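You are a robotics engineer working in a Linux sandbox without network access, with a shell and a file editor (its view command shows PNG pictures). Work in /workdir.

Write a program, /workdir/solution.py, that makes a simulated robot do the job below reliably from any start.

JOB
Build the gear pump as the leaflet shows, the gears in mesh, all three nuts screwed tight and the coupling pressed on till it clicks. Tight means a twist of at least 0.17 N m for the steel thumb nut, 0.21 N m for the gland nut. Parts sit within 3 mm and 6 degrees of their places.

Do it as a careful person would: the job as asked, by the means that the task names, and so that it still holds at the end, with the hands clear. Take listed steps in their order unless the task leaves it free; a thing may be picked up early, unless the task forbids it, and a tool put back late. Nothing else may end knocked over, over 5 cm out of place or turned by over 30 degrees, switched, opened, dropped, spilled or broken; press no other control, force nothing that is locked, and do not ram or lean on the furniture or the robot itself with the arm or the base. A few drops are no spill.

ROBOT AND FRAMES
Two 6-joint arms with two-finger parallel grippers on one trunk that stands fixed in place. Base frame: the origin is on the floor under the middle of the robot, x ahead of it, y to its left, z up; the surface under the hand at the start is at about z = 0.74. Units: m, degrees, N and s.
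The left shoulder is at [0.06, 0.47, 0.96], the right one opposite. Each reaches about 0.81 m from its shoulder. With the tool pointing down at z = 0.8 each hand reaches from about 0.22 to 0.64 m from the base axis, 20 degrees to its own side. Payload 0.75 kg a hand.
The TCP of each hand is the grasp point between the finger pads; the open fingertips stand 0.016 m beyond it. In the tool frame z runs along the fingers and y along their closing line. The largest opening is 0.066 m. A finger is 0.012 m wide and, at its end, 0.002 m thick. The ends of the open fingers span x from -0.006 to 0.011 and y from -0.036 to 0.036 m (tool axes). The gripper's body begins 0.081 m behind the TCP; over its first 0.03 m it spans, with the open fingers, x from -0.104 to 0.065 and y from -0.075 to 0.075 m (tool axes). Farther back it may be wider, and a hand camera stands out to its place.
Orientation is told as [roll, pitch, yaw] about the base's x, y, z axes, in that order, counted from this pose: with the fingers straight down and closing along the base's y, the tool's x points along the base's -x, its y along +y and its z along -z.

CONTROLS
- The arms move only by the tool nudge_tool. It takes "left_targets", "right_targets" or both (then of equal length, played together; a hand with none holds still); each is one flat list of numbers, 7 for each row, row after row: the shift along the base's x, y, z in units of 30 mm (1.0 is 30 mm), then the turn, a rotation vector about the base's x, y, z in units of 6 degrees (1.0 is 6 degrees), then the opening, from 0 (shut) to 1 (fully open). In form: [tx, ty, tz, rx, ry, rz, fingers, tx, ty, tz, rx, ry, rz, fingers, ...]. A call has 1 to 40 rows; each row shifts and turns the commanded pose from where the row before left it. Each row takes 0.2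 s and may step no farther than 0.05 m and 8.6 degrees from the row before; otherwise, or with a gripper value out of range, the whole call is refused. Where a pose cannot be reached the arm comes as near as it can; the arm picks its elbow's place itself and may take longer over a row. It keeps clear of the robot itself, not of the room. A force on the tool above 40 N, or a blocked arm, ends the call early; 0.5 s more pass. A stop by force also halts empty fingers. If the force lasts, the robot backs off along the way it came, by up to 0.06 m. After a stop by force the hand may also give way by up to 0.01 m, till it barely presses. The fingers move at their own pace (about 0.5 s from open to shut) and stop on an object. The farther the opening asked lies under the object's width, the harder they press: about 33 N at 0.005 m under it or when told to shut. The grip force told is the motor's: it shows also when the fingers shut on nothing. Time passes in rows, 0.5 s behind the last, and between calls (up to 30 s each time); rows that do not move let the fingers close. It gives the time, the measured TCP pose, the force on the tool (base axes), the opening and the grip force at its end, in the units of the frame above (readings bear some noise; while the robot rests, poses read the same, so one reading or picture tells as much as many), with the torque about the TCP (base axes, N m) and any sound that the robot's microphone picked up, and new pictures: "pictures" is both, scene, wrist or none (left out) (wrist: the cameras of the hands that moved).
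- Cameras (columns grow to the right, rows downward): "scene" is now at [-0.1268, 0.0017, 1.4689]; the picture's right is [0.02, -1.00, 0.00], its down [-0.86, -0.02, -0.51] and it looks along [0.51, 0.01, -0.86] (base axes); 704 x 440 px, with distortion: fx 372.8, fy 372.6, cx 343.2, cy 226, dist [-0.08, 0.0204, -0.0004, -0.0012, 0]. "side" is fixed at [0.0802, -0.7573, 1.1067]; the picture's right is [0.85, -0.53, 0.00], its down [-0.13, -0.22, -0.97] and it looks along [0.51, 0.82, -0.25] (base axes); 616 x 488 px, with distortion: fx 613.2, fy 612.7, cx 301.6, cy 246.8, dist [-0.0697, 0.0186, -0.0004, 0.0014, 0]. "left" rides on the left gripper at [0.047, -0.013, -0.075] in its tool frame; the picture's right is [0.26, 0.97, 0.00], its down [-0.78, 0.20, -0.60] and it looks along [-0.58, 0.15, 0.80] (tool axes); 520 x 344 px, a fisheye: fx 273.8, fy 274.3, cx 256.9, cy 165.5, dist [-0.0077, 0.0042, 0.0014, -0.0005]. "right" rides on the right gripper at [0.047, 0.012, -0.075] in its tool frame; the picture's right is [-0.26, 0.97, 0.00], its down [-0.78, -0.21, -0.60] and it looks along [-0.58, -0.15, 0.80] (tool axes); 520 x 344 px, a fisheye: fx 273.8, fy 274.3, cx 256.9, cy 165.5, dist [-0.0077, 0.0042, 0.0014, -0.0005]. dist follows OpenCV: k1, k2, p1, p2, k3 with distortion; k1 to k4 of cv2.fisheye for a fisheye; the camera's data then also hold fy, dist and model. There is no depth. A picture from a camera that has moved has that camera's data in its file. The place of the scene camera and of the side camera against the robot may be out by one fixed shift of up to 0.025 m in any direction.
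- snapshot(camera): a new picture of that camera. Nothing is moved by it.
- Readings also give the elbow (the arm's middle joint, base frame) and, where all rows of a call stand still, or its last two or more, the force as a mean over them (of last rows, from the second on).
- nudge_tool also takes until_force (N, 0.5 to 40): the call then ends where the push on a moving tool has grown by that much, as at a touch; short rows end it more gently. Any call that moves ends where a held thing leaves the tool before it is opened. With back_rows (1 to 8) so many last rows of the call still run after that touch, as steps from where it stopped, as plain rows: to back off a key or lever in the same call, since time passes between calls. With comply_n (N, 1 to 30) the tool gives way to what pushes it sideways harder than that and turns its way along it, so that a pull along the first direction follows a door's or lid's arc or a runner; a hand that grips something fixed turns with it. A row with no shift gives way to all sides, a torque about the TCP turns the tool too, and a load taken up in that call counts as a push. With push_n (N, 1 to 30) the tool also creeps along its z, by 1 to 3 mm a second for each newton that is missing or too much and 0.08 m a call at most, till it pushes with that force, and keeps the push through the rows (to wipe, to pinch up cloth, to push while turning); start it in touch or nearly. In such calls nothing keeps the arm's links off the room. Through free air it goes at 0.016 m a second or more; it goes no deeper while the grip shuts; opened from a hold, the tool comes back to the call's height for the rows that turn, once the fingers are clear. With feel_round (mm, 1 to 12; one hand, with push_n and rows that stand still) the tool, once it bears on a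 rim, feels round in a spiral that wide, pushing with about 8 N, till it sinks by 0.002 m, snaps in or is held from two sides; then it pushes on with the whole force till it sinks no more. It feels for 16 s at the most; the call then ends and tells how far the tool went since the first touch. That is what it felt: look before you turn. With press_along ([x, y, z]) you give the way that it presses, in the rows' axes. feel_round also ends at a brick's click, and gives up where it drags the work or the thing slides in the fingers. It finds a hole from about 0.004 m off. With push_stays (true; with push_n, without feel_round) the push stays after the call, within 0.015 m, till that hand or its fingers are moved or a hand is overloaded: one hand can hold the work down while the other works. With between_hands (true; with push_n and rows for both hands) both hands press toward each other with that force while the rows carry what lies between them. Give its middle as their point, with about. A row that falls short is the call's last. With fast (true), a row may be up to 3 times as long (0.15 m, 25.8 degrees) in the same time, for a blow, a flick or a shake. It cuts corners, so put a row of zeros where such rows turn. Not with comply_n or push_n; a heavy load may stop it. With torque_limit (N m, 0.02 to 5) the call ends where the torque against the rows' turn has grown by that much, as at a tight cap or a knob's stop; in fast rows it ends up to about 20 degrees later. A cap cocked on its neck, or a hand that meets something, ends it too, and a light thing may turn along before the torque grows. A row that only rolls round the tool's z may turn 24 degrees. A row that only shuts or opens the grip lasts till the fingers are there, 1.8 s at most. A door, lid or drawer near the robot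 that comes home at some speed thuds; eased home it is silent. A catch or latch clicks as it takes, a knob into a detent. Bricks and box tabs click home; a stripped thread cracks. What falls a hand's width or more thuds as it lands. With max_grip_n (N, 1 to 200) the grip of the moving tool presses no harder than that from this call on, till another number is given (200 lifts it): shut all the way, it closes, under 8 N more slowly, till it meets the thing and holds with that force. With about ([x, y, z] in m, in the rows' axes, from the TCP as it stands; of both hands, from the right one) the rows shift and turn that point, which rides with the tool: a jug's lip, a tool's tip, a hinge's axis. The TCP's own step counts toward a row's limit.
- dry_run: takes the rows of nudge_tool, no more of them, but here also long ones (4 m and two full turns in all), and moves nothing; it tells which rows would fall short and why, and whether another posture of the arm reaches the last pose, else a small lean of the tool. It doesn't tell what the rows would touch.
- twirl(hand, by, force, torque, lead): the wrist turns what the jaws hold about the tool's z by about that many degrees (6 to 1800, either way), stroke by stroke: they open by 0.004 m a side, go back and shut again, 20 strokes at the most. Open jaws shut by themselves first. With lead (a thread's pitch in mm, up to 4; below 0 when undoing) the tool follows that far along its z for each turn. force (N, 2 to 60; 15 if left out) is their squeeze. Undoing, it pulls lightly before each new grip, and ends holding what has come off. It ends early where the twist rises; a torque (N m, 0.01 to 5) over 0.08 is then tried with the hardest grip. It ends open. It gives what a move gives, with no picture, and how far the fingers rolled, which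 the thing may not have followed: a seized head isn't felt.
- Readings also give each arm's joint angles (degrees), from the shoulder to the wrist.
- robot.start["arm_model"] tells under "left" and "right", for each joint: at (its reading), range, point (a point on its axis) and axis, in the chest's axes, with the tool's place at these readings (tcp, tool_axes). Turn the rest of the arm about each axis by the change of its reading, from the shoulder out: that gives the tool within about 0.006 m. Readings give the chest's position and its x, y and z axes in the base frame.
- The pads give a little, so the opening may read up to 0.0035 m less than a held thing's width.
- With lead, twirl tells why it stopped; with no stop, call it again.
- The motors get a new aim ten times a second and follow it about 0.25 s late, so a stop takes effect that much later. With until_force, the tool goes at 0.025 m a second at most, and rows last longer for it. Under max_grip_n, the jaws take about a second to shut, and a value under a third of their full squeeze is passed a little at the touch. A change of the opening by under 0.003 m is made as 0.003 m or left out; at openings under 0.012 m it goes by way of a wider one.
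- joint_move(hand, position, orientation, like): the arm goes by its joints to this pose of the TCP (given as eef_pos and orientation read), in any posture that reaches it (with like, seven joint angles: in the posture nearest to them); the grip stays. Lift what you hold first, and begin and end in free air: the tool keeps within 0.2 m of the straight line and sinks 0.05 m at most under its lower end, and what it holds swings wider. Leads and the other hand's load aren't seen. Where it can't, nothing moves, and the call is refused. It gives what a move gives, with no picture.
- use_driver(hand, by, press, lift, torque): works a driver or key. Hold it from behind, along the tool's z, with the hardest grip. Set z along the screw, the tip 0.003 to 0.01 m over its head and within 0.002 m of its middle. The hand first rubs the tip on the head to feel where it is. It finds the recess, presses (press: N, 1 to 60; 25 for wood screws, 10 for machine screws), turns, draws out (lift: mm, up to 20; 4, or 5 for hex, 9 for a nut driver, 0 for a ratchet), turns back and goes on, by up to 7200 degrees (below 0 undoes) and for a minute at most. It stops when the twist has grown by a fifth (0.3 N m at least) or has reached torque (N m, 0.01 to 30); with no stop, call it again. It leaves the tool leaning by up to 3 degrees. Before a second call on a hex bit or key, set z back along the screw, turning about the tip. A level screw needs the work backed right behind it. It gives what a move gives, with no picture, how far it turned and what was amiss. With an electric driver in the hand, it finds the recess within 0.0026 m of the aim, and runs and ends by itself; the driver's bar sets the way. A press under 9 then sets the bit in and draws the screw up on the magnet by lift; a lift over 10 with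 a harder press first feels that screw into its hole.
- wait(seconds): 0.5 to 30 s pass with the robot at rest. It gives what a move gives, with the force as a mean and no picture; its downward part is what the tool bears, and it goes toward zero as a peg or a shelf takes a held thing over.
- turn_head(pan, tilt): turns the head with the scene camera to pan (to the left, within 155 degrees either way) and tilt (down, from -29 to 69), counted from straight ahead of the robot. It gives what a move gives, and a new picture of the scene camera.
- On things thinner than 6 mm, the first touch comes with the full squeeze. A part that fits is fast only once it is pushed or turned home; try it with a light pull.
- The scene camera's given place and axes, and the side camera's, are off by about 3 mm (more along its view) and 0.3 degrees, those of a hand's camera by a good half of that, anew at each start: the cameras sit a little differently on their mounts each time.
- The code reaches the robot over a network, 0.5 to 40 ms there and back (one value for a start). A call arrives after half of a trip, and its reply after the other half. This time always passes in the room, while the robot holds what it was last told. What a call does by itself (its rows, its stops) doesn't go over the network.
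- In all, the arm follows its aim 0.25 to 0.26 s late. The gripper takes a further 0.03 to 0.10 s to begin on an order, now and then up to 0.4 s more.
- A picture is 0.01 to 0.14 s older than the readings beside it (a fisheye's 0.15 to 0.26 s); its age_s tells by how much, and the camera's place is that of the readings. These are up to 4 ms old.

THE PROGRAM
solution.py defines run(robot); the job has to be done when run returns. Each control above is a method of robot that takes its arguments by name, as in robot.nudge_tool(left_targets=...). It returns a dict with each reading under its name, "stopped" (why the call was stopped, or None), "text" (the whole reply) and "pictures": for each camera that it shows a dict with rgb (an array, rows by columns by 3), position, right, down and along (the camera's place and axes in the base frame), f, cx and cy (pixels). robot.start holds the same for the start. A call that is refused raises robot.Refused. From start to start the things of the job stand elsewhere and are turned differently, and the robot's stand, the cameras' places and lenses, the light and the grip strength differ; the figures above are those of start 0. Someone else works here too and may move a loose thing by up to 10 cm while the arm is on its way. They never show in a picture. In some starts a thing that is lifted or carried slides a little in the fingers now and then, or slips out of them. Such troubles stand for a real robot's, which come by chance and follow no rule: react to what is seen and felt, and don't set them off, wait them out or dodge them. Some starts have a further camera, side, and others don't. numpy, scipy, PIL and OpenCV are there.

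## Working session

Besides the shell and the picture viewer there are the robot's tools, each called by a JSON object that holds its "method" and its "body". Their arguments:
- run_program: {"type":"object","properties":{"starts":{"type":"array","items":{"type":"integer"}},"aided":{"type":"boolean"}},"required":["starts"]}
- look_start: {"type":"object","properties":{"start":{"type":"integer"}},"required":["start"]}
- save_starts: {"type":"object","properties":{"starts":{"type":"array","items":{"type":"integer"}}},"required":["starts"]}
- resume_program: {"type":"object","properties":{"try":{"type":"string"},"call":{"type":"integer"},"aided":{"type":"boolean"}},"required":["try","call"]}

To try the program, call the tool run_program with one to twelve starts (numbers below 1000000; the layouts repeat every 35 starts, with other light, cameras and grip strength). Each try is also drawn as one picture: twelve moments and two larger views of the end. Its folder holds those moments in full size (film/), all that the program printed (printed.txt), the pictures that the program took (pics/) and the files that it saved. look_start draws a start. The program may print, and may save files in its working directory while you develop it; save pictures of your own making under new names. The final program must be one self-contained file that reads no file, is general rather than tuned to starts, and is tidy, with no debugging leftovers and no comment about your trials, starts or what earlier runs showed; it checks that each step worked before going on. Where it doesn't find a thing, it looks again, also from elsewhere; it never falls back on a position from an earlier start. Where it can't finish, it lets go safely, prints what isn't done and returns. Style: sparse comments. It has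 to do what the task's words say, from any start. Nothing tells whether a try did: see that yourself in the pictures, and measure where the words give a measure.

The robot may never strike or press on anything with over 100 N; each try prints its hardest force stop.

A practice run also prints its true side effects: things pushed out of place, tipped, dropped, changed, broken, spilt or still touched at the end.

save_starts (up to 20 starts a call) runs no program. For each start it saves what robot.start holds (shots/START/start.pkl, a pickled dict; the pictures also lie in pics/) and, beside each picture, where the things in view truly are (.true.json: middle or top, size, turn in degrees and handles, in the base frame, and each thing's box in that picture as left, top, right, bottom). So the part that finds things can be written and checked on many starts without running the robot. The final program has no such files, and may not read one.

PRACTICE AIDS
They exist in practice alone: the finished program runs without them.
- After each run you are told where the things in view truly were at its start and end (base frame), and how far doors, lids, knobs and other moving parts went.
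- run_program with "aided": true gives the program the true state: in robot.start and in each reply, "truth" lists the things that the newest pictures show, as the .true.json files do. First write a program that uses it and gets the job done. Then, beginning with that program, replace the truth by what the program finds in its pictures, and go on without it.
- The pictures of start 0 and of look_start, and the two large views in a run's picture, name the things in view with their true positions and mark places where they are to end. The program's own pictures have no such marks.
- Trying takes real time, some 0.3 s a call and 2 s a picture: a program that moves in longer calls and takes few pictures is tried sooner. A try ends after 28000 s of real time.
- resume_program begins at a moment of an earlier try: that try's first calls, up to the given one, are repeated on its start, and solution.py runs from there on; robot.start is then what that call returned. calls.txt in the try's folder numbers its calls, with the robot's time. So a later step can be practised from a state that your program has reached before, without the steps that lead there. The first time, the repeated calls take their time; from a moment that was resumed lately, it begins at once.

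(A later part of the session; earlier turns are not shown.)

View /workdir/pics/m.png

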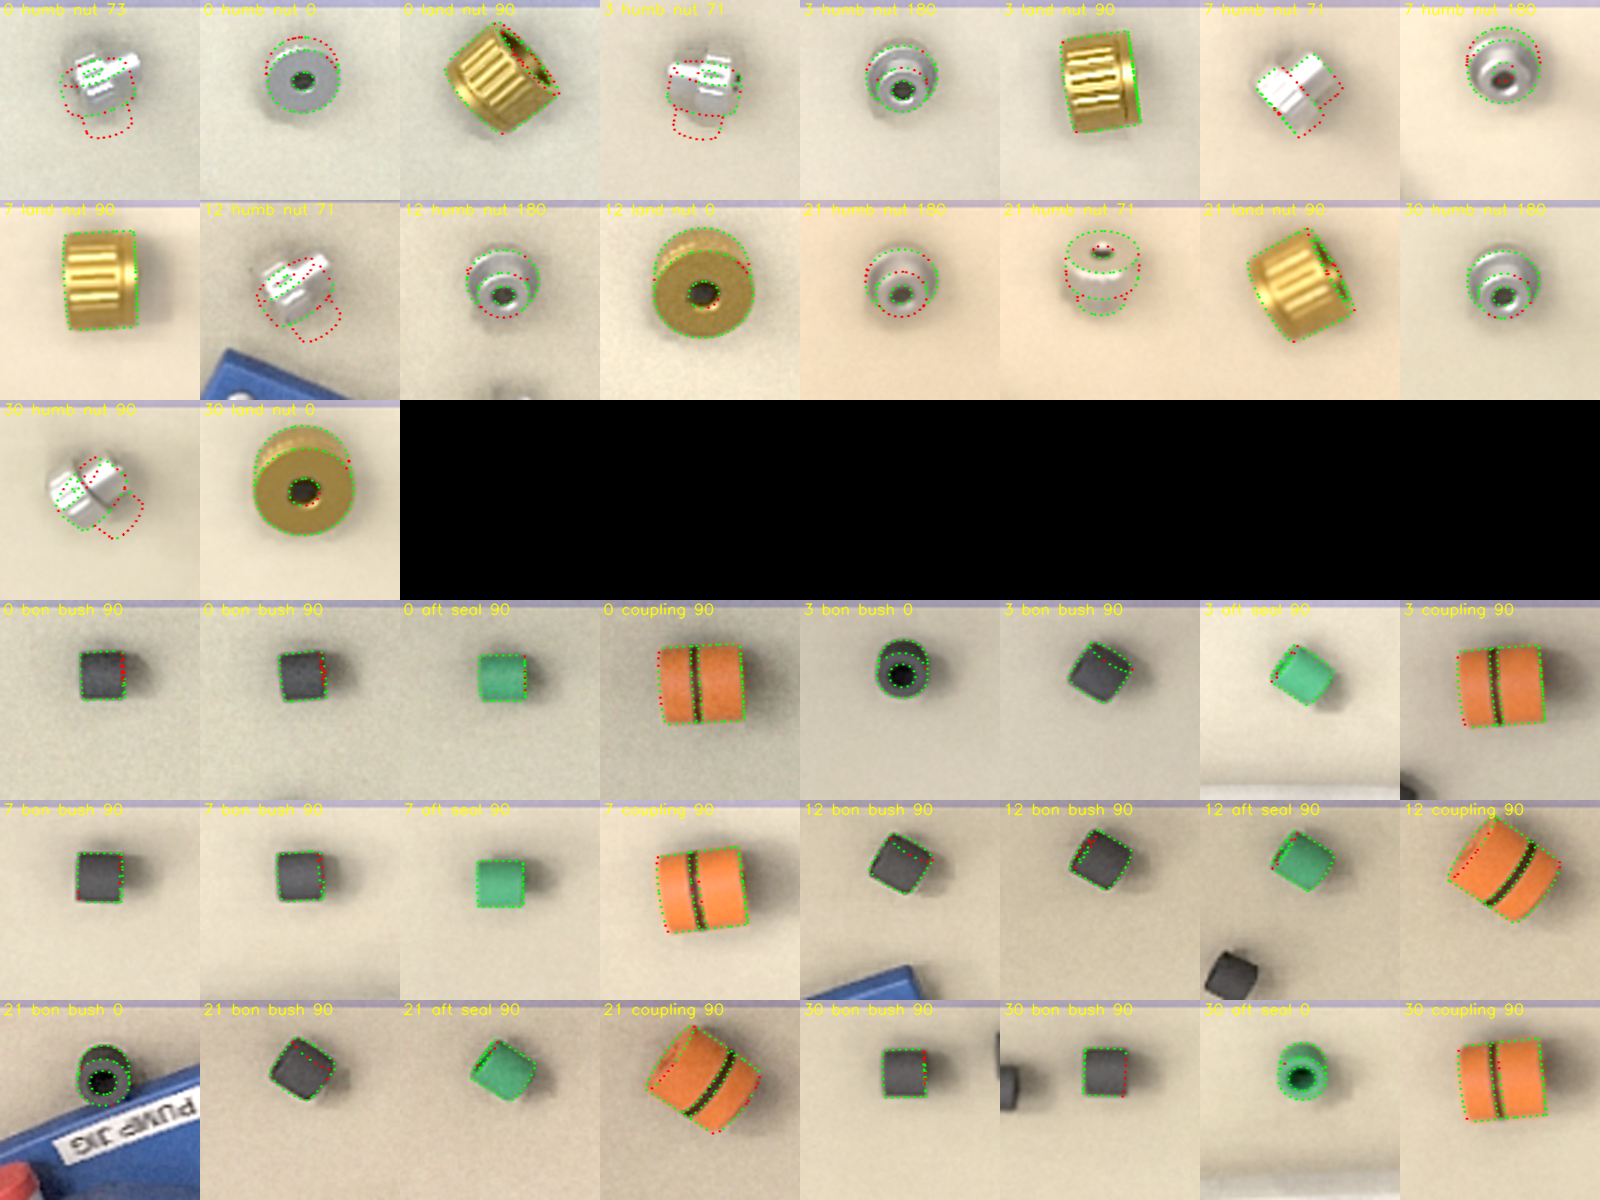

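```bash
cd /workdir; ls; wc -l src/*.py; cat mk.sh; cat src/h_handling.py
```

```text
__pycache__
blob.py
exp1.py
exp10.py
exp11.py
exp12.py
exp13.py
exp14.py
exp15.py
exp16.py
exp17.py
exp18.py
exp19.py
exp2.py
exp20.py
exp21.py
exp22.py
exp23.py
exp24.py
exp25.py
exp26.py
exp27.py
exp28.py
exp29.py
exp3.py
exp4.py
exp5.py
exp6.py
exp7.py
exp8.py
exp9.py
lib1.py
lib2.py
lib3.py
mk.sh
pics
probe1.py
runs
shots
solution.py
src
src_043
src_045
src_047
src_048
src_049
src_old
start0
tools
  111 src/a_geom.py
  235 src/b_vision.py
  108 src/c_models.py
   77 src/c_survey.py
  121 src/d_chain.py
  202 src/e_arm.py
   76 src/f_plan.py
  200 src/g_bench.py
  478 src/h_handling.py
  404 src/i_parts.py
   85 src/j_job.py
 2097 total
#!/bin/sh
# dev build; "./mk.sh final" leaves the hooks out
if [ "$1" = final ]; then cat src/[a-y]_*.py > solution.py; else cat src/[a-y]_*.py tools/hooks.py "$@" > solution.py; fi
python3 -m py_compile solution.py


# ---------------------------------------------------------------- handling a part

class Mouth:
    """Where a point of a held part is to go in; offsets in mm are along the way in, across it and up."""

    JIGGLES = [(0, 0, 0), (-1.5, 0, 0), (0, 1.5, 1), (0, -1.5, -1), (2, 0, 0), (-2, 3, -1.5), (-2, -3, 1.5), (-4, 0, 0)]

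    def __init__(self, part, place, way=None, tilt=None):
        self.part, self.arm, self.place = part, part.arm, place
        self.target = apply(place, np.multiply(part.lead, MM))
        out = rot(UP * (bearing(self.target - self.arm.chain.shoulder) if way is None else way))[:, 0]
        self.axes = np.array([out, np.cross(UP, out), UP])
        self.tilt = self.axes[1] * part.tilt * DEG if tilt is None else tilt

    def at(self, *offset, tilt=1.0, yaw=0.0):
        pose = turned(turned(self.place, self.target, UP * yaw), self.target, self.tilt * tilt)
        return shifted(pose, np.array(offset) @ self.axes * MM) @ inv(self.part.held)

    def miss(self):
        return self.axes @ (apply(self.part.where(), np.multiply(self.part.lead, MM)) - self.target) / MM

    def press(self, poses):
        """A move in touch; where it is stopped, the readings tell how far it got."""
        with contextlib.suppress(Blocked):
            self.arm.follow(poses, free=False)

    def rake(self, side):
        """Lands short of the mouth and draws the part over it till it drops in."""
        arm, short, dip = self.arm, self.part.short, self.part.dip
        arm.line(self.at(-short - 0.7, side, 4), 0.003)
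        aside = side - 0.5 * (self.miss()[1] - side)
        self.press([self.at(-short + 0.1 * k, aside, 4 - 1.75 * k) for k in range(1, 5)])
        stalls = 0
        for _ in range(int((short + 6) / 1.3)):
            x, y, z = self.miss()
            if z < -dip or x > 2.5 or stalls > (0 if z < -1.5 else 2):
                break
            arm.slide(np.array([1.3, 0.5 * (side - y), -0.4]) @ self.axes * MM, 0.0004)
            now = self.miss()
            stalls = stalls + 1 if now[0] < x + 0.4 else 0
            if now[0] > -1.3 or stalls and now[2] < -0.8:
                self.ease()
        return self.miss()[2] < -0.8

    def ease(self):
        """Takes the load off the mouth's far wall, whose friction may be holding the part up."""
        arm, aim = self.arm, self.arm.aim
        if self.miss()[2] > -self.part.dip:
            arm.drive([np.where(np.arange(6) == ELBOW, arm.q + sum(arm.band(arm.q)), aim)], still=1)
        if self.miss()[2] > -self.part.dip:
            arm.drive([aim])

    def hanging(self, offset, shoulder):
        """The pose at offset, pitched so that the shoulder, which can't lift a heavy part out here, stays put."""
        chain, pose, point = self.arm.chain, self.at(*offset), self.target + np.array(offset) @ self.axes * MM
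        angles = [chain.solve(turned(pose, point, self.axes[1] * t * DEG), self.arm.q, chain.true) for t in (0, 1)]
        if angles[0] is None or angles[1] is None:
            return pose
        pitch = np.clip((shoulder - angles[0][SHOULDER]) / (angles[1] - angles[0])[SHOULDER], -3, 3)
        return turned(pose, point, self.axes[1] * pitch * DEG)

    def peck(self, tries=16):
        """Sets the part down again and again, each time where the mouth is likeliest to be."""
        arm, grid, bias = self.arm, np.mgrid[-4:4.1:0.2, -4:4.1:0.2], np.zeros(2)
        odds = sum(share * np.exp(-(grid ** 2).sum(0) / 2 / s ** 2) / s ** 2 for share, s in ((0.8, 0.7), (0.2, 1.8)))
        rest = arm.chain.solve(self.at(-0.5, 0, 1), arm.q, arm.chain.true)[SHOULDER]
        for _ in range(tries):
            aim = grid.reshape(2, -1)[:, ndimage.gaussian_filter(odds, 4, mode="constant").argmax()] + bias
            shoulder = max(arm.q[SHOULDER], rest)
            for up in (4, 7, 10):
                miss = self.miss()
                way = [*miss[:2], max(miss[2], 2)], [*(miss[:2] + aim) / 2, up], [*aim, up]
                self.press([self.hanging(offset, shoulder) for offset in way])
                if self.miss()[2] > 1.5:
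                    break
            shoulder = max(arm.q[SHOULDER], rest)
            self.press([self.hanging([*aim, z], shoulder) for z in np.linspace(self.miss()[2], -6, 6)[1:]])
            miss = self.miss()
            if -2.5 < miss[2] < -1 or miss[2] > 1.2:
                self.press([self.hanging([*miss[:2], z], shoulder) for z in (-7, -9)])
                miss = self.miss()
            if miss[2] < -2.5 and self.depth() > 2.5:
                return True
            odds *= 1 - 0.85 / (1 + np.exp((np.hypot(grid[0] - miss[0], grid[1] - miss[1]) - 1.2) / 0.15))
            bias += 0.4 * (aim - bias - miss[:2])
        return False

    def level(self):
        """Sets a tilted part upright in the mouth."""
        x, y, z = self.miss()
        self.press([self.at(x * t, y * t, max(z - 4 + 3 * t, -self.part.depth - 1), tilt=t) for t in np.linspace(1, 0, 6)[1:]])

    def settle(self, patience):
        """Lowers the part stride by stride, and jiggles it where it sticks."""
        depth, deepest, stuck = self.part.depth, self.miss()[2], 0
        while deepest > 1 - depth and stuck < patience:
            (x, y, z), (dx, dy, yaw) = self.miss(), self.JIGGLES[stuck]
            goal = np.array([0.4 * x - 0.8 + dx, 0.4 * y + dy, max(z - 5, -depth - 2)])
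            self.press([self.at(*goal * t + np.array([x, y, z]) * (1 - t), tilt=0, yaw=yaw * DEG) for t in (0.35, 0.7, 1)])
            z = self.miss()[2]
            deepest, stuck = min(deepest, z), 0 if z < deepest - 1.2 else stuck + 1

    def depth(self):
        """How deep the part is in, after a look at whether it has given way in the fingers."""
        self.part.review(self.arm.look())
        return -self.miss()[2]


class Part(Thing):
    """A round part. In mm: the jaws span width, their tips stand grip over its foot, and it is led in by its point
    lead, which lands short of the mouth; drop is from there to its seat, of which it is lowered by depth."""

    lead, tilt, short, dip = (0, 0, 0), 0.0, 2.5, 1.0
    handle, period, gap, loose = (0, 0), None, 7.0, True
    play, proud = 2.5, 16.0  # it counts as seated up to play, and is looked for up to proud, over its seat
    creep, swing, stray, trust = 3.0, 8.0, 5.0, 0.35
    rests, levels, askew = (90,), (0,), 1.0  # the tilts it may lie at, the heights it may lie on, how loosely

    def __init__(self, bench, arm, seat):
        super().__init__(self.shape)
        self.bench, self.arm, self.seat = bench, arm, bench.jig.pose @ frame(np.multiply(seat, MM))
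        self.held = self.carrier = self.heading = self.lean = None
        self.errand = False
        bench.things.append(self)

    def where(self):
        return self.pose if self.held is None else self.carrier.pose @ self.held

    def grasp(self, pose, heading, lean):
        if not fallen(pose):
            return pinch(apply(pose, np.array([*self.handle, self.grip]) * MM), heading, lean)
        tool, cloud = leaning([0, 0, 0], heading, lean), self.shape.cloud
        tool = shifted(tool, apply(pose, UP * min((self.grip + 7) * MM, cloud[:, 2].max() - 4 * MM)) - apply(tool, PAD))
        return shifted(tool, UP * max(0, apply(pose, cloud)[:, 2].min() + 1.2 * MM - apply(tool, [TIP, HEEL])[:, 2].min()))

    def resting(self, point, turn, level=0.0):
        """The pose in which the part, turned so, rests level mm over the table with its middle at point."""
        cloud = self.shape.cloud @ turn.T
        return frame([*(point[:2] - cloud.mean(0)[:2]), TABLE + level * MM - cloud[:, 2].min(initial=0)], turn)

    def pick_out(self, sight, known):
        found = sight.search(self.shape, self.tints, [HERE], known)
        if self.pose is not None:
            found.sort(key=lambda f: -f[0] * (1 + (np.linalg.norm(f[1][:3, 3] - self.pose[:3, 3]) < 0.012)))
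        return found[0][1] if found[0][0] > 0.15 else None

    def takes(self, arm, pose, lean, cloud, headings=None):
        return best_heading(arm, lambda h, a: self.grasp(pose, h, a), lean, hand((self.width + 12) * MM), cloud, headings)

    def puts(self, lean, cloud):
        """Costs and headings for the hand at the seat, cheapest first."""
        low, found = shifted(self.seat, UP * max(0, self.drop - self.depth) * MM), []
        for heading in bearing(low[:3, 3] - self.arm.chain.shoulder) + np.arange(-56, 57, 4) * DEG:
            cost = best_heading(self.arm, lambda h, a: self.grasp(low, h, a), lean,
                                hand((self.width + self.gap) * MM), cloud, [heading])[0]
            if cost < np.inf:
                over = self.grasp(shifted(self.seat, UP * self.drop * MM), heading, lean - self.tilt * DEG)
                found.append((cost + strain(self.arm, over), heading))
        return sorted(f for f in found if f[0] < np.inf)

    def plan(self, pose):
        """The cost, the lean and the two headings for taking the part from pose to its seat."""
        cloud, best = self.bench.cloud(self), (np.inf, None, None, None)
        for lean in np.multiply(self.leans, DEG):
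            for put, heading in self.puts(lean, cloud)[:8 if self.period else 1]:
                headings = None
                if self.period:
                    headings = heading + wrap(yaw_of(pose) - yaw_of(self.seat), self.period) + np.arange(-3, 5) * self.period
                cost, take = self.takes(self.arm, pose, lean, cloud, headings) if put < best[0] else (np.inf, None)
                best = min(best, (put + 0.5 * cost, lean, take, heading), key=price)
        return best

    def fetch(self):
        for _ in range(6):
            if self.pose is None or self.doubt == UNSURE:
                self.examine()
            if not fallen(self.pose):
                return self.fetch_standing()
            self.turn_over()
            if self.held is not None:
                return
        raise Trouble(f"the {self.name} can't be stood up")

    def fetch_standing(self):
        if self.loose and self.plan(self.pose)[0] == np.inf:
            self.relay()
        cost, self.lean, take, self.heading = self.plan(self.pose)
        if cost == np.inf:
            raise Trouble(f"the {self.name} can't be reached")
        self.take(self.arm, take, self.lean)
        self.lift()

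    def relay(self):
        """Stands the part where its own arm can take it."""
        bench = self.bench
        bench.refresh()
        if self.doubt == UNSURE:
            raise Trouble(f"the {self.name} isn't where it was")
        cloud, spots = bench.cloud(self), bench.free_spots(self, 0.045)
        for arm in (bench.other(self.arm), self.arm):
            far = np.max([np.linalg.norm(spots - a.chain.shoulder[:2], axis=1) for a in (arm, self.arm)], 0)
            for lean in np.array([35, 40, 25, 45]) * DEG:
                cost, take = self.takes(arm, self.pose, lean, cloud)
                for spot in spots[np.argsort(np.abs(far - 0.55))[:12]] if cost < np.inf else ():
                    place = upright([*spot, TABLE])
                    cost, put = self.takes(arm, place, lean, cloud)
                    if cost < np.inf and self.plan(place)[0] < np.inf:
                        self.take(arm, take, lean, errand=True)
                        self.lift()
                        return self.put_down(self.facing([*spot, TABLE], put, lean))
        raise Trouble(f"the {self.name} can't be reached")

    def examine(self):
        """Finds a strayed part, and whether it stands or how it lies."""
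        bench = self.bench
        if self.pose is None:
            bench.seek(self)
        point, self.pose, fits = apply(self.pose, self.shape.cloud.mean(0)), None, []
        for turn in (0, 40, -40):
            with contextlib.suppress(Trouble):
                fits += self.guesses(bench.overlook(bench.nearest(frame(point)), point, turn, 20, 0.15), point)
            if fits and best_fit(fits).support > 0.5:
                break
        if not fits or best_fit(fits).support < 0.35:
            raise Trouble(f"the {self.name} isn't made out")
        self.pose, self.doubt = best_fit(fits).pose, 3.0

    def guesses(self, view, point):
        screens = self.bench.screens(view, self)
        for level, tilt, azimuth in itertools.product(self.levels, (0, *self.rests), np.arange(0, 360, 30) * DEG):
            rest = self.resting(point, rot(UP * azimuth) @ rot([0, tilt * DEG, 0]), level)
            pivot, loose = upright(apply(rest, self.shape.cloud.mean(0)), azimuth), self.askew if tilt else 0.5
            found = fit(view, pivot, spread(6, 6, 1.5 * loose, loose, 2.5 * loose, 12), [(self.shape, inv(pivot) @ rest)],
                        screens, 20, 2)
            found.pose = found.pose @ inv(pivot) @ rest
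            yield found

    def may_end(self, arm, lean, tilt):
        return -43 * DEG < lean < 53 * DEG

    def way_to(self, tilt, pose, cloud):
        """How best to tip the part from a fallen pose to a tilt: cost, arm, heading, lean before and after."""
        ways = [(np.inf, None, None, None, None)]
        for arm, side, lean in itertools.product((self.bench.left, self.bench.right), (1, -1), np.arange(-42, 53, 4) * DEG):
            after = lean + side * (tilt_of(pose) - tilt)
            if self.may_end(arm, after, tilt):
                headings = np.arange(0, 360, 15) * DEG if tilt_of(pose) > 135 * DEG else [bearing(side * pose[:3, 2])]
                cost, heading = self.takes(arm, pose, lean, cloud, headings)
                ways.append((cost + lean ** 2 + after ** 2, arm, heading, lean, after))
        return min(ways, key=price)

    def turn_over(self):
        """Stands a fallen part up, or else lays it so that this can be done next."""
        for tilt in (0, self.rests[0] * DEG):
            cost, arm, heading, lean, after = self.way_to(tilt, self.pose, self.bench.cloud())
            if cost < np.inf:
                self.take(arm, heading, lean, errand=True)
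                self.lift()
                return self.lay(after) if tilt else self.stand(after)
        raise Trouble(f"the fallen {self.name} can't be reached")

    def stand(self, lean):
        self.set_aside(lean)

    def lay(self, lean):
        cloud = self.bench.cloud(self)
        self.set_aside(lean, lambda place: self.way_to(0, place, cloud)[0])

    def sight(self, view):
        if not self.bench.spot(view, self):
            self.pose = None
            raise Trouble(f"the {self.name} isn't where it was")

    def take(self, arm, heading, lean, errand=False):
        """Shuts the hand on the part; on an errand it isn't taken to its seat."""
        bench, turn, self.errand = self.bench, heading - azimuth_of(self.pose), errand

        def over(height, back=0.0):
            pose = self.grasp(self.pose, azimuth_of(self.pose) + turn, lean)
            return shifted(pose, UP * height - pose[:3, 2] * back)

        self.carrier, arm.opening = arm, min((self.width + 16) * MM, arm.OPEN)
        bench.travel(arm, over(0, 0.03))
        arm.line(over(0.028, 0.035), 0.02)
        view, self.doubt = arm.look(), max(self.doubt, self.stray)
        self.sight(view)
        bench.spot_near(view, self, 0.07)
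        if hand((self.width + 10) * MM).clearance(over(0), bench.cloud(self)) < 0:
            raise Trouble(f"something stands too near the {self.name}")
        arm.line(over(0.03))
        arm.line(over(0.016), 0.005)
        self.sight(arm.look())
        arm.descend(over(0))
        bench.spot(arm.look(), self)
        if np.linalg.norm((arm.pose - over(0))[:2, 3]) > 2 * MM:
            arm.line(over(0), 0.002)
        if arm.pose[2, 3] > over(1.5 * MM)[2, 3]:
            arm.descend(over(0), pace=0.002)
        arm.shut(self.width * MM)
        self.note_grip()
        self.pose = None

    def note_grip(self):
        self.held = self.centred(inv(self.carrier.pose) @ self.pose)

    def centred(self, held):
        """The jaws centre a round part and set it parallel to themselves."""
        pivot = frame(UP * (self.grip + 4) * MM)
        T = held @ pivot
        return frame(T[:3, 3] * [1, 0, 1], rot(np.cross(T[:3, 2], unit(T[:3, 2] * [1, 0, 1]))) @ T[:3, :3]) @ inv(pivot)

    def lift(self):
        self.carrier.carry(self.weight, apply(self.held, UP * 0.008))
        self.carrier.rise(0.02)
        self.carrier.rise(0.03, 0.015)
        return self.review(self.carrier.look())

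    def review(self, view):
        """Measures how the part sits in the fingers, in which it may have slid or swung."""
        arm, pivot = self.carrier, frame(np.array([*self.handle, self.grip + 4]) * MM)
        guess, things, screens = self.where() @ pivot, [(self.shape, inv(pivot))], self.bench.screens(view, self)
        axes = np.kron(np.eye(2), guess[:3, :3].T @ rot(UP * heading_of(arm.pose)))

        def attempt(pitch, forward, up, swing, *search):
            cov = axes @ spread(forward, 0.3, up, 1, swing, self.spin) @ axes.T
            return fit(view, guess @ step(axes[:, 4] * pitch * DEG), cov, things, screens, *search)

        near = attempt(0, 0.5, 0.5, min(5, self.swing), 4, 3)
        pitches = np.array([0, -1, 1, -2, 2])[:1 + 2 * (near.support < 0.6) + 2 * (near.support < 0.35)] * self.swing
        far = best_fit(attempt(pitch, self.creep, 4, self.swing, 22, 5) for pitch in pitches)
        moved = (far.pose - guess)[:3, 3] / MM
        odd = np.linalg.norm(moved[:2]) + max(0, moved[2])
        found = far if far.support > near.support + 0.08 + 0.035 * odd else near
        if found.support > self.trust:
            self.held = self.centred(inv(arm.pose) @ found.pose @ inv(pivot))
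        return found.support > self.trust

    def swung(self):
        return abs(np.arccos(-self.held[2, 2]) - self.lean)

    def travel(self, goal):
        self.bench.travel(self.carrier, goal, max((tool - tool @ self.held)[2, 3] for tool in (self.carrier.pose, goal)))

    def facing(self, point, heading, lean):
        """The held part's pose at point when the hand has that heading."""
        return upright(point, yaw_of(leaning([0, 0, 0], heading, lean) @ self.held))

    def put_down(self, place):
        arm = self.carrier
        self.travel(place @ inv(self.held))
        arm.line(shifted(place, UP * 0.025) @ inv(self.held))
        self.review(arm.look())
        arm.line(shifted(place, UP * 0.01) @ inv(self.held), 0.005)
        arm.descend(shifted(place, UP * -1.5 * MM) @ inv(self.held), pace=0.003)
        if self.where()[2, 3] > place[2, 3] + 1.5 * MM:
            arm.descend(shifted(place, UP * -1.5 * MM) @ inv(self.held), pace=0.002)
        self.leave()

    def leave(self):
        pose = self.where()
        self.release(pose if fallen(pose) else upright([*pose[:2, 3], TABLE], yaw_of(pose)), 12.0)
        self.doubt = 3.0

    def release(self, pose, gap):
        arm, self.held, self.pose = self.carrier, None, pose
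        arm.open((self.width + gap) * MM)
        arm.carry(0)
        arm.rise(0.016, 0.004)
        arm.rise(0.012, 0.012, 0.025)

    def mouth(self, attempt=0):
        place = self.facing(self.seat[:3, 3] + UP * self.drop * MM, self.heading, self.lean)
        return Mouth(self, place, self.heading if self.tilt else None)

    def hover(self, mouth, *offset, pace=0.004):
        self.arm.line(mouth.at(*offset), pace)
        view = self.arm.look()
        self.bench.see_jig(self.arm, view)
        self.review(view)

    def insert(self):
        """Brings the held part into its mouth."""
        self.travel(self.mouth().at(-3, 0, 45))
        self.hover(self.mouth(), -3, 0, 28, pace=0.012)
        for attempt, side in enumerate((0, 0, 0.9, -0.9, 1.8, -1.8)):
            mouth = self.mouth(attempt)
            self.arm.line(mouth.at(-self.short - 1, side, 18), 0.005)
            self.hover(mouth, -self.short - 1, side, 10)
            if self.loose and (attempt == 4 or self.swung() > (10 if attempt else 16) * DEG):
                break
            if mouth.rake(side):
                if self.tilt:
                    mouth.level()
                mouth.settle(4)
                if mouth.depth() > self.enough:
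                    return mouth
            self.arm.rise(max(0, 8 - mouth.miss()[2]) * MM, 0.003)
        if self.loose:
            self.set_aside()
        raise Trouble(f"the {self.name} doesn't go on")

    def put_on(self):
        self.insert()
        self.release(upright(self.seat[:3, 3], yaw_of(self.where())), self.gap)

    def height(self, view):
        """How far the part stands over its seat, in mm, or None where it isn't seen there."""
        screens, yaw = self.bench.screens(view, self), yaw_of(self.seat if self.pose is None else self.pose)
        found = max((fit(view, upright(self.seat[:3, 3] + UP * z * MM, yaw), spread(0.6, 0.6, 1, 0.6, 0.6, 2 * self.spin),
                         [(self.shape, HERE)], screens, reach=2.5) for z in np.arange(0, self.proud, 1.5)),
                    key=lambda f: f.support * f.count / (f.count + 10))
        if found.support < 0.4 or found.count < 8:
            return None
        self.pose = found.pose
        return (found.pose[2, 3] - self.seat[2, 3]) / MM

    def seated(self):
        """Whether the camera shows the part in its seat. If it isn't seen there at all, its place is unknown."""
        seen = False
        for turn in (None, 15, -20):
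            view = self.arm.look() if turn is None else self.bench.overlook(self.arm, self.seat[:3, 3], turn, 28, 0.17)
            self.bench.see_jig(self.arm, view)
            height = self.height(view)
            if height is not None and height < self.play:
                return True
            seen |= height is not None
        self.pose = self.pose if seen else None
        print(f"{self.name}: it isn't in its seat")
        return False

    def finish(self):
        self.pose, self.loose = upright(self.seat[:3, 3], yaw_of(self.pose)), False

    def attempt(self):
        """Fetches the part and puts it on; tells whether it is then found in its seat."""
        try:
            if self.held is not None and self.errand:
                self.set_aside()
            if self.held is None:
                self.fetch()
            self.put_on()
        except Slipped as trouble:
            print(f"{self.name}: {trouble}")
            at_seat = np.linalg.norm((self.where() - self.seat)[:2, 3]) < 0.02
            self.release(None, 14.0)
            if not at_seat:
                return False
        return self.seated()

    def mount(self):
        for _ in range(8):
            try:
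                if self.attempt():
                    break
            except Trouble as trouble:
                print(f"{self.name}: {trouble}")
        else:
            raise Trouble(f"the {self.name} couldn't be put on")
        self.finish()

    def set_aside(self, lean=None, sequel=lambda place: 0):
        """Puts the held part on a free spot nearby, by default as upright as may be; sequel is the cost of what follows."""
        arm, cloud, spots = self.carrier, self.bench.cloud(self), self.bench.free_spots(self, 0.045)
        lean = np.clip(np.arccos(-self.held[2, 2]), 25 * DEG, 50 * DEG) if lean is None else lean
        for spot in spots[np.argsort(np.linalg.norm(spots - self.where()[:2, 3], axis=1))[::5]]:
            options = []
            for heading in np.arange(0, 360, 15) * DEG:
                place = self.resting(spot, (leaning([0, 0, 0], heading, lean) @ self.held)[:3, :3])
                cost = awkwardness(arm, place @ inv(self.held), hand((self.width + 12) * MM), cloud)
                options.append((cost + sequel(place) if cost < np.inf else cost, place))
            cost, place = min(options, key=price)
            if cost < np.inf:
                self.put_down(place)
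                self.doubt = UNSURE
                return
        raise Trouble(f"there's no room for the {self.name}")
```

```bash
cd /workdir; cat src/a_geom.py src/b_vision.py
```

```text
"""Builds the gear pump with two soft arms, steering each hand by its own camera."""
import contextlib
import functools
import itertools
import re

import cv2
import numpy as np
from scipy import ndimage
from scipy.spatial import ConvexHull, cKDTree
from scipy.spatial.transform import Rotation

MM = 1e-3
DEG = np.pi / 180
DOWN = np.diag([-1.0, 1.0, -1.0])
UP = np.array([0.0, 0.0, 1.0])
TABLE = 0.74


# ---------------------------------------------------------------- geometry

def rot(vector):
    return cv2.Rodrigues(np.asarray(vector, float))[0]


def rotvec(matrix):
    return Rotation.from_matrix(matrix).as_rotvec()


def frame(p=(0, 0, 0), R=np.eye(3)):
    T = np.eye(4)
    T[:3, :3], T[:3, 3] = R, p
    return T


def inv(T):
    return frame(-T[:3, :3].T @ T[:3, 3], T[:3, :3].T)


def apply(T, points):
    return np.asarray(points) @ T[:3, :3].T + T[:3, 3]


def step(v):
    return frame(v[:3], rot(v[3:]))


def unstep(T):
    return np.r_[T[:3, 3], rotvec(T[:3, :3])]


def adjoint(T):
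    """Carries a small step in frame T over to T's parent frame."""
    R = T[:3, :3]
    return np.block([[R, np.cross(T[:3, 3], R.T).T], [np.zeros((3, 3)), R]])


def upright(p, yaw=0.0):
    return frame(p, rot(UP * yaw))


def shifted(T, d):
    return frame(T[:3, 3] + d, T[:3, :3])


def yaw_of(T):
    return np.arctan2(T[1, 0] - T[0, 1], T[0, 0] + T[1, 1])


def tilt_of(T):
    return np.arccos(np.clip(T[2, 2], -1, 1))


def fallen(T):
    return tilt_of(T) > 45 * DEG


def wrap(angle, period=2 * np.pi):
    return (angle + period / 2) % period - period / 2


def unit(v):
    return v / (np.linalg.norm(v, axis=-1, keepdims=True) + 1e-12)


def spread(*sigma):
    """Covariance of a pose from its sigmas: three in mm, three in degrees."""
    return np.diag((np.array(sigma, float) * np.repeat([MM, DEG], 3)) ** 2)


def turned(T, point, vector):
    return frame(point, rot(vector)) @ frame(-point) @ T


def heading_of(tool):
    return np.arctan2(-tool[0, 1], tool[1, 1])


def bearing(d):
    return np.arctan2(d[1], d[0])


def azimuth_of(T):
    """Where a lying part's axis points; for any other, its turn about the upright."""
    return bearing(T[:3, 2]) if abs(T[2, 2]) < 0.7 else heading_of(T)


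def leaning(p, heading, lean):
    """Tool pose with level jaws, its fingers leaning from straight down toward heading."""
    return frame(p, rot(UP * heading) @ rot([0, -lean, 0]) @ DOWN)


# ---------------------------------------------------------------- pictures

class View:
    """One picture with its lens model."""

    def __init__(self, picture):
        self.rgb = np.asarray(picture["rgb"], np.float32)
        self.focal = np.array([picture["f"], picture.get("fy", picture["f"])])
        self.centre = np.array([picture["cx"], picture["cy"]])
        self.dist = np.r_[np.asarray(picture.get("dist", []), float), np.zeros(5)]
        self.fisheye = picture.get("model") == "fisheye"
        u, _, v = np.linalg.svd(np.array([picture[k] for k in ("right", "down", "along")], float).T)
        self.pose = frame(picture["position"], u @ v)
        self.free = np.zeros(self.rgb.shape[:2], np.uint8)
        self.free[3:-3, 3:-3] = 1
        soft = np.sqrt(cv2.GaussianBlur(self.rgb, (0, 0), 0.7) + 8)
        soft *= 10 / np.percentile(soft, 75, axis=(0, 1))
        self.dx = cv2.Scharr(soft.astype(np.float32), -1, 1, 0) / 32
        self.dy = cv2.Scharr(soft.astype(np.float32), -1, 0, 1) / 32
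        self.noise = float(np.median(np.abs(self.dx))) * 1.5 + 0.005

    def project(self, X):
        d = self.dist
        if self.fisheye:
            r = np.hypot(X[..., 0], X[..., 1]) + 1e-12
            a = np.arctan2(r, X[..., 2])
            xy = X[..., :2] * (a * np.polyval([*d[3::-1], 1], a * a) / r)[..., None]
        else:
            xy = X[..., :2] / np.maximum(X[..., 2:], 1e-3)
            xy = xy + self._radial(xy)
        return xy * self.focal + self.centre

    def _radial(self, xy):
        d, x, y = self.dist, xy[..., 0], xy[..., 1]
        r2 = np.minimum(x * x + y * y, 3.0)
        k = r2 * (d[0] + r2 * (d[1] + r2 * d[4]))
        return np.stack([x * k + 2 * d[2] * x * y + d[3] * (r2 + 2 * x * x),
                         y * k + 2 * d[3] * x * y + d[2] * (r2 + 2 * y * y)], -1)

    def pixels(self, points):
        return self.project(apply(inv(self.pose), points))

    def sample(self, image, uv, mode=cv2.INTER_LINEAR):
        uv = np.asarray(uv, np.float32)
        flat = uv.reshape(-1, uv.shape[-2], 2) if uv.ndim > 2 else uv[None]
        out = cv2.remap(image, flat[..., 0], flat[..., 1], mode)
        return out.reshape(uv.shape[:-1] + image.shape[2:])

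    def is_free(self, uv):
        return self.sample(self.free, uv, cv2.INTER_NEAREST) > 0

    def cover(self, X, margin=3):
        """Marks the picture of the convex hull of X (camera axes) as hidden."""
        i, j = np.triu_indices(len(X), 1)
        t = np.linspace(0, 1, 7)[:, None, None]
        X = (X[i] * t + X[j] * (1 - t)).reshape(-1, 3)
        hull = cv2.convexHull(np.round(self.project(X[X[:, 2] > 0])).astype(np.int32))
        cv2.fillConvexPoly(self.free, hull, 0)
        cv2.polylines(self.free, [hull], True, 0, 2 * margin)

    def contrast(self, uv, normal, sign):
        """Edge strength across normal; sign says whether the far side is brighter (0: either)."""
        g = (self.sample(self.dx, uv, cv2.INTER_CUBIC) * normal[..., :1]
             + self.sample(self.dy, uv, cv2.INTER_CUBIC) * normal[..., 1:])
        return np.where(g.sum(-1) * sign < 0, 0, np.linalg.norm(g, axis=-1)) * self.is_free(uv)


# ---------------------------------------------------------------- shapes and their fit

def circle(x, y, r, n=40):
    a = np.arange(n) * 2 * np.pi / n
    return np.stack([x + r * np.cos(a), y + r * np.sin(a)], 1)


class Shape:
    """Edges and convex blocks of a thing, given in mm; outlines run anticlockwise."""

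    def __init__(self):
        self.edges = np.zeros((0, 8))
        self.blocks = []
        self.cloud = np.zeros((0, 3))

    def line(self, points, sign=0, weight=1.0, closed=True, gap=1.0):
        points = np.asarray(points, float)
        if closed:
            points = np.vstack([points, points[:1]])
        along = np.r_[0, np.cumsum(np.linalg.norm(np.diff(points, axis=0), axis=1))]
        n = max(3, int(along[-1] / gap))
        s = (np.arange(n) + 0.5) * along[-1] / n
        k = np.searchsorted(along, s) - 1
        tangent = unit(points[k + 1] - points[k])
        at = points[k] + tangent * (s - along[k])[:, None]
        self.edges = np.vstack([self.edges, np.c_[at * MM, tangent, np.full(n, sign), np.full(n, weight)]])
        return self

    def rim(self, outline, z, sign=0, weight=1.0):
        return self.line(np.c_[outline, np.full(len(outline), z)], sign, weight)

    def block(self, outline, z0, z1, top=1.0, foot=1.0, side=1.0):
        for z, weight in ((z1, top), (z0, foot)):
            if weight:
                self.rim(outline, z, weight=weight)
        outline = outline * MM
        run = np.roll(outline, -1, 0) - outline
        normal = unit(np.c_[run[:, 1], -run[:, 0]])
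        planes = np.vstack([np.c_[normal, np.zeros(len(run)), (normal * outline).sum(1)],
                            [0, 0, 1, z1 * MM], [0, 0, -1, -z0 * MM]])
        self.blocks.append((outline, planes, z0 * MM, z1 * MM, side))
        grid = np.mgrid[tuple(slice(a, b, 4 * MM) for a, b in zip(outline.min(0), outline.max(0)))].reshape(2, -1).T
        top = grid[(grid @ normal.T < planes[:-2, 3]).all(1)]
        wall = np.vstack([p + np.outer(np.arange(0, 1, min(1, 3 * MM / np.linalg.norm(d))), d) for p, d in zip(outline, run)])
        wall = wall[::max(1, int(2 * MM * len(wall) / np.linalg.norm(run, axis=1).sum()))]
        self.cloud = np.vstack([self.cloud, np.c_[top, np.full(len(top), z1 * MM)]]
                               + [np.c_[wall, np.full(len(wall), z * MM)] for z in np.arange(z1, z0, -4.0)])
        return self

    def outline_from(self, eye):
        """All edges, with the blocks' upright silhouettes as they are seen from eye."""
        rows = [self.edges]
        for outline, planes, z0, z1, side in self.blocks:
            facing = planes[:-2, :3] @ eye > planes[:-2, 3]
            for k in np.nonzero(facing != np.roll(facing, 1))[0] if side else ():
                z = np.arange(z0 + MM, z1 - 0.9 * MM, MM)
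                rows.append(np.array([[*outline[k], h, 0, 0, 1, 0, side] for h in z]).reshape(-1, 8))
        return np.vstack(rows)

    def hides(self, eye, points):
        hidden = np.zeros(len(points), bool)
        for _, planes, *_ in self.blocks:
            start = planes[:, :3] @ eye - planes[:, 3] + 0.15 * MM
            rate = (points - eye) @ planes[:, :3].T
            t = -start / np.where(np.abs(rate) < 1e-12, 1e-12, rate)
            enter = np.where(rate < 0, t, 0).max(1)
            hidden |= enter < np.minimum(np.where(rate >= 0, t, 1).min(1), 1)
        return hidden


class Outline:
    """The visible edge points of some placed shapes, in the frame that is being fitted."""

    def __init__(self, view, T, things, screens=(), spacing=2.5):
        eye = inv(T)[:3, 3]
        rows = []
        for shape, place in things:
            e = shape.outline_from(apply(inv(place), eye))
            rows.append(np.c_[apply(place, e[:, :3]), e[:, 3:6] @ place[:3, :3].T, e[:, 6:]])
        e = np.vstack(rows)
        X = apply(T, e[:, :3])
        uv = view.project(X)
        run = view.project(apply(T, e[:, :3] + e[:, 3:6] * MM)) - uv
        length = np.linalg.norm(run, axis=1)
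        keep = view.is_free(uv) & (X[:, 2] > 0.01)
        keep &= np.diff(np.floor(np.cumsum(np.minimum(length / spacing, 1))), prepend=0) > 0
        for shape, place in [*things, *screens]:
            k = np.nonzero(keep)[0]
            keep[k] = ~shape.hides(apply(inv(place), eye), apply(inv(place), e[k, :3]))
        self.points, self.sign, self.weight = e[keep, :3], e[keep, 6], e[keep, 7]
        self.uv, self.tangent = uv[keep], unit(run[keep])
        self.normal = np.c_[-self.tangent[:, 1], self.tangent[:, 0]]

    def __len__(self):
        return len(self.points)

    def slopes(self, view, T):
        """Picture motion of each point for a small step of the frame."""
        moved = [view.project(apply(T @ step(d), self.points)) for d in np.eye(6) * 1e-5]
        return (np.stack(moved, -1) - self.uv[..., None]) / 1e-5

    def match(self, view, reach):
        """Offset along the normal to the likeliest edge within reach pixels, and its quality."""
        s = np.arange(-reach - 1, reach + 1.01, 0.5)
        uv = self.uv[:, None] + s[:, None] * self.normal[:, None]
        g = np.mean([view.contrast(uv + t * self.tangent[:, None], self.normal[:, None], self.sign[:, None])
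                     for t in (-1.0, 0.0, 1.0)], 0)
        a, b, c = g[:, :-2], g[:, 1:-1], g[:, 2:]
        quality = b * b / (b * b + (5 * view.noise) ** 2) * ((b > a) & (b >= c) & (np.minimum(a, c) > 0))
        k = (quality * b ** 0.3 * np.exp(-(s[1:-1] / reach) ** 2)).argmax(1)
        i = np.arange(len(k))
        a, b, c = a[i, k], b[i, k], c[i, k]
        return s[1:-1][k] + 0.25 * (a - c) / np.minimum(a - 2 * b + c, -1e-9), quality[i, k]

    def shifts(self, view, reach, count):
        """The picture shifts at which the outline lies best on edges."""
        s = np.arange(-reach, reach + 0.1, 1.0)
        grid = np.stack(np.meshgrid(s, s), -1).reshape(-1, 2)
        k = np.unique(np.linspace(0, len(self) - 1, 250).astype(int))
        g = view.contrast(self.uv[k, None] + grid, self.normal[k, None], self.sign[k, None])
        score = (self.weight[k] @ (g / (g + 8 * view.noise))).reshape(len(s), len(s))
        score = cv2.GaussianBlur(score, (0, 0), 0.8)
        peaks = np.nonzero((score == ndimage.maximum_filter(score, 5)).ravel())[0]
        return grid[peaks[np.argsort(-score.ravel()[peaks])[:count]]]


class Fit:
    """A fitted pose; info is what the picture tells of it, support the share of edges found."""

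    def __init__(self, pose, info=np.zeros((6, 6)), support=0.0, count=0.0, strain=0.0):
        self.pose, self.info, self.support, self.count, self.strain = pose, info, support, count, strain
        self.merit = count * support


def fit(view, guess, cov, things, screens=(), search=0, tries=3, reach=4.0):
    """Fits the pose (world axes) of placed shapes; cov is the doubt about guess in its own axes."""
    T0 = inv(view.pose) @ guess
    prior = np.linalg.inv(cov + np.eye(6) * 1e-12)

    def outline(T):
        back = inv(view.pose @ T)
        return Outline(view, T, things, [(shape, back @ place) for shape, place in screens])

    def settle(T):
        for r in (reach, reach, (reach + 2) / 2, 2.0, 1.5, 1.5):
            o = outline(T)
            if len(o) < 8:
                return Fit(guess)
            offset, quality = o.match(view, r)
            J = np.einsum("ni,nij->nj", o.normal, o.slopes(view, T))
            off, d = unstep(inv(T0) @ T), np.zeros(6)
            for width in (r, r / 2, r / 3, r / 3):
                w = o.weight * quality / (1 + ((offset - J @ d) / width) ** 2) ** 2
                info = (J.T * w) @ J / 0.8 ** 2
                d = np.linalg.solve(info + prior, (J.T * w) @ offset / 0.8 ** 2 - prior @ off)
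            T = T @ step(d)
        found = (o.weight * quality) @ (np.abs(offset - J @ d) < 0.8)
        return Fit(view.pose @ T, info, found / o.weight.sum(), found, (off + d) @ prior @ (off + d))

    starts = [T0]
    o = outline(T0)
    if search and len(o) >= 8:
        J = o.slopes(view, T0).reshape(-1, 6)
        gain = np.linalg.solve(J.T @ J * 10 / len(o) + prior, J.T * 10 / len(o))
        starts += [T0 @ step(gain @ np.tile(s, len(o))) for s in o.shifts(view, search, tries)]
    return max((settle(T) for T in starts), key=lambda f: f.merit - 0.5 * f.strain)
```

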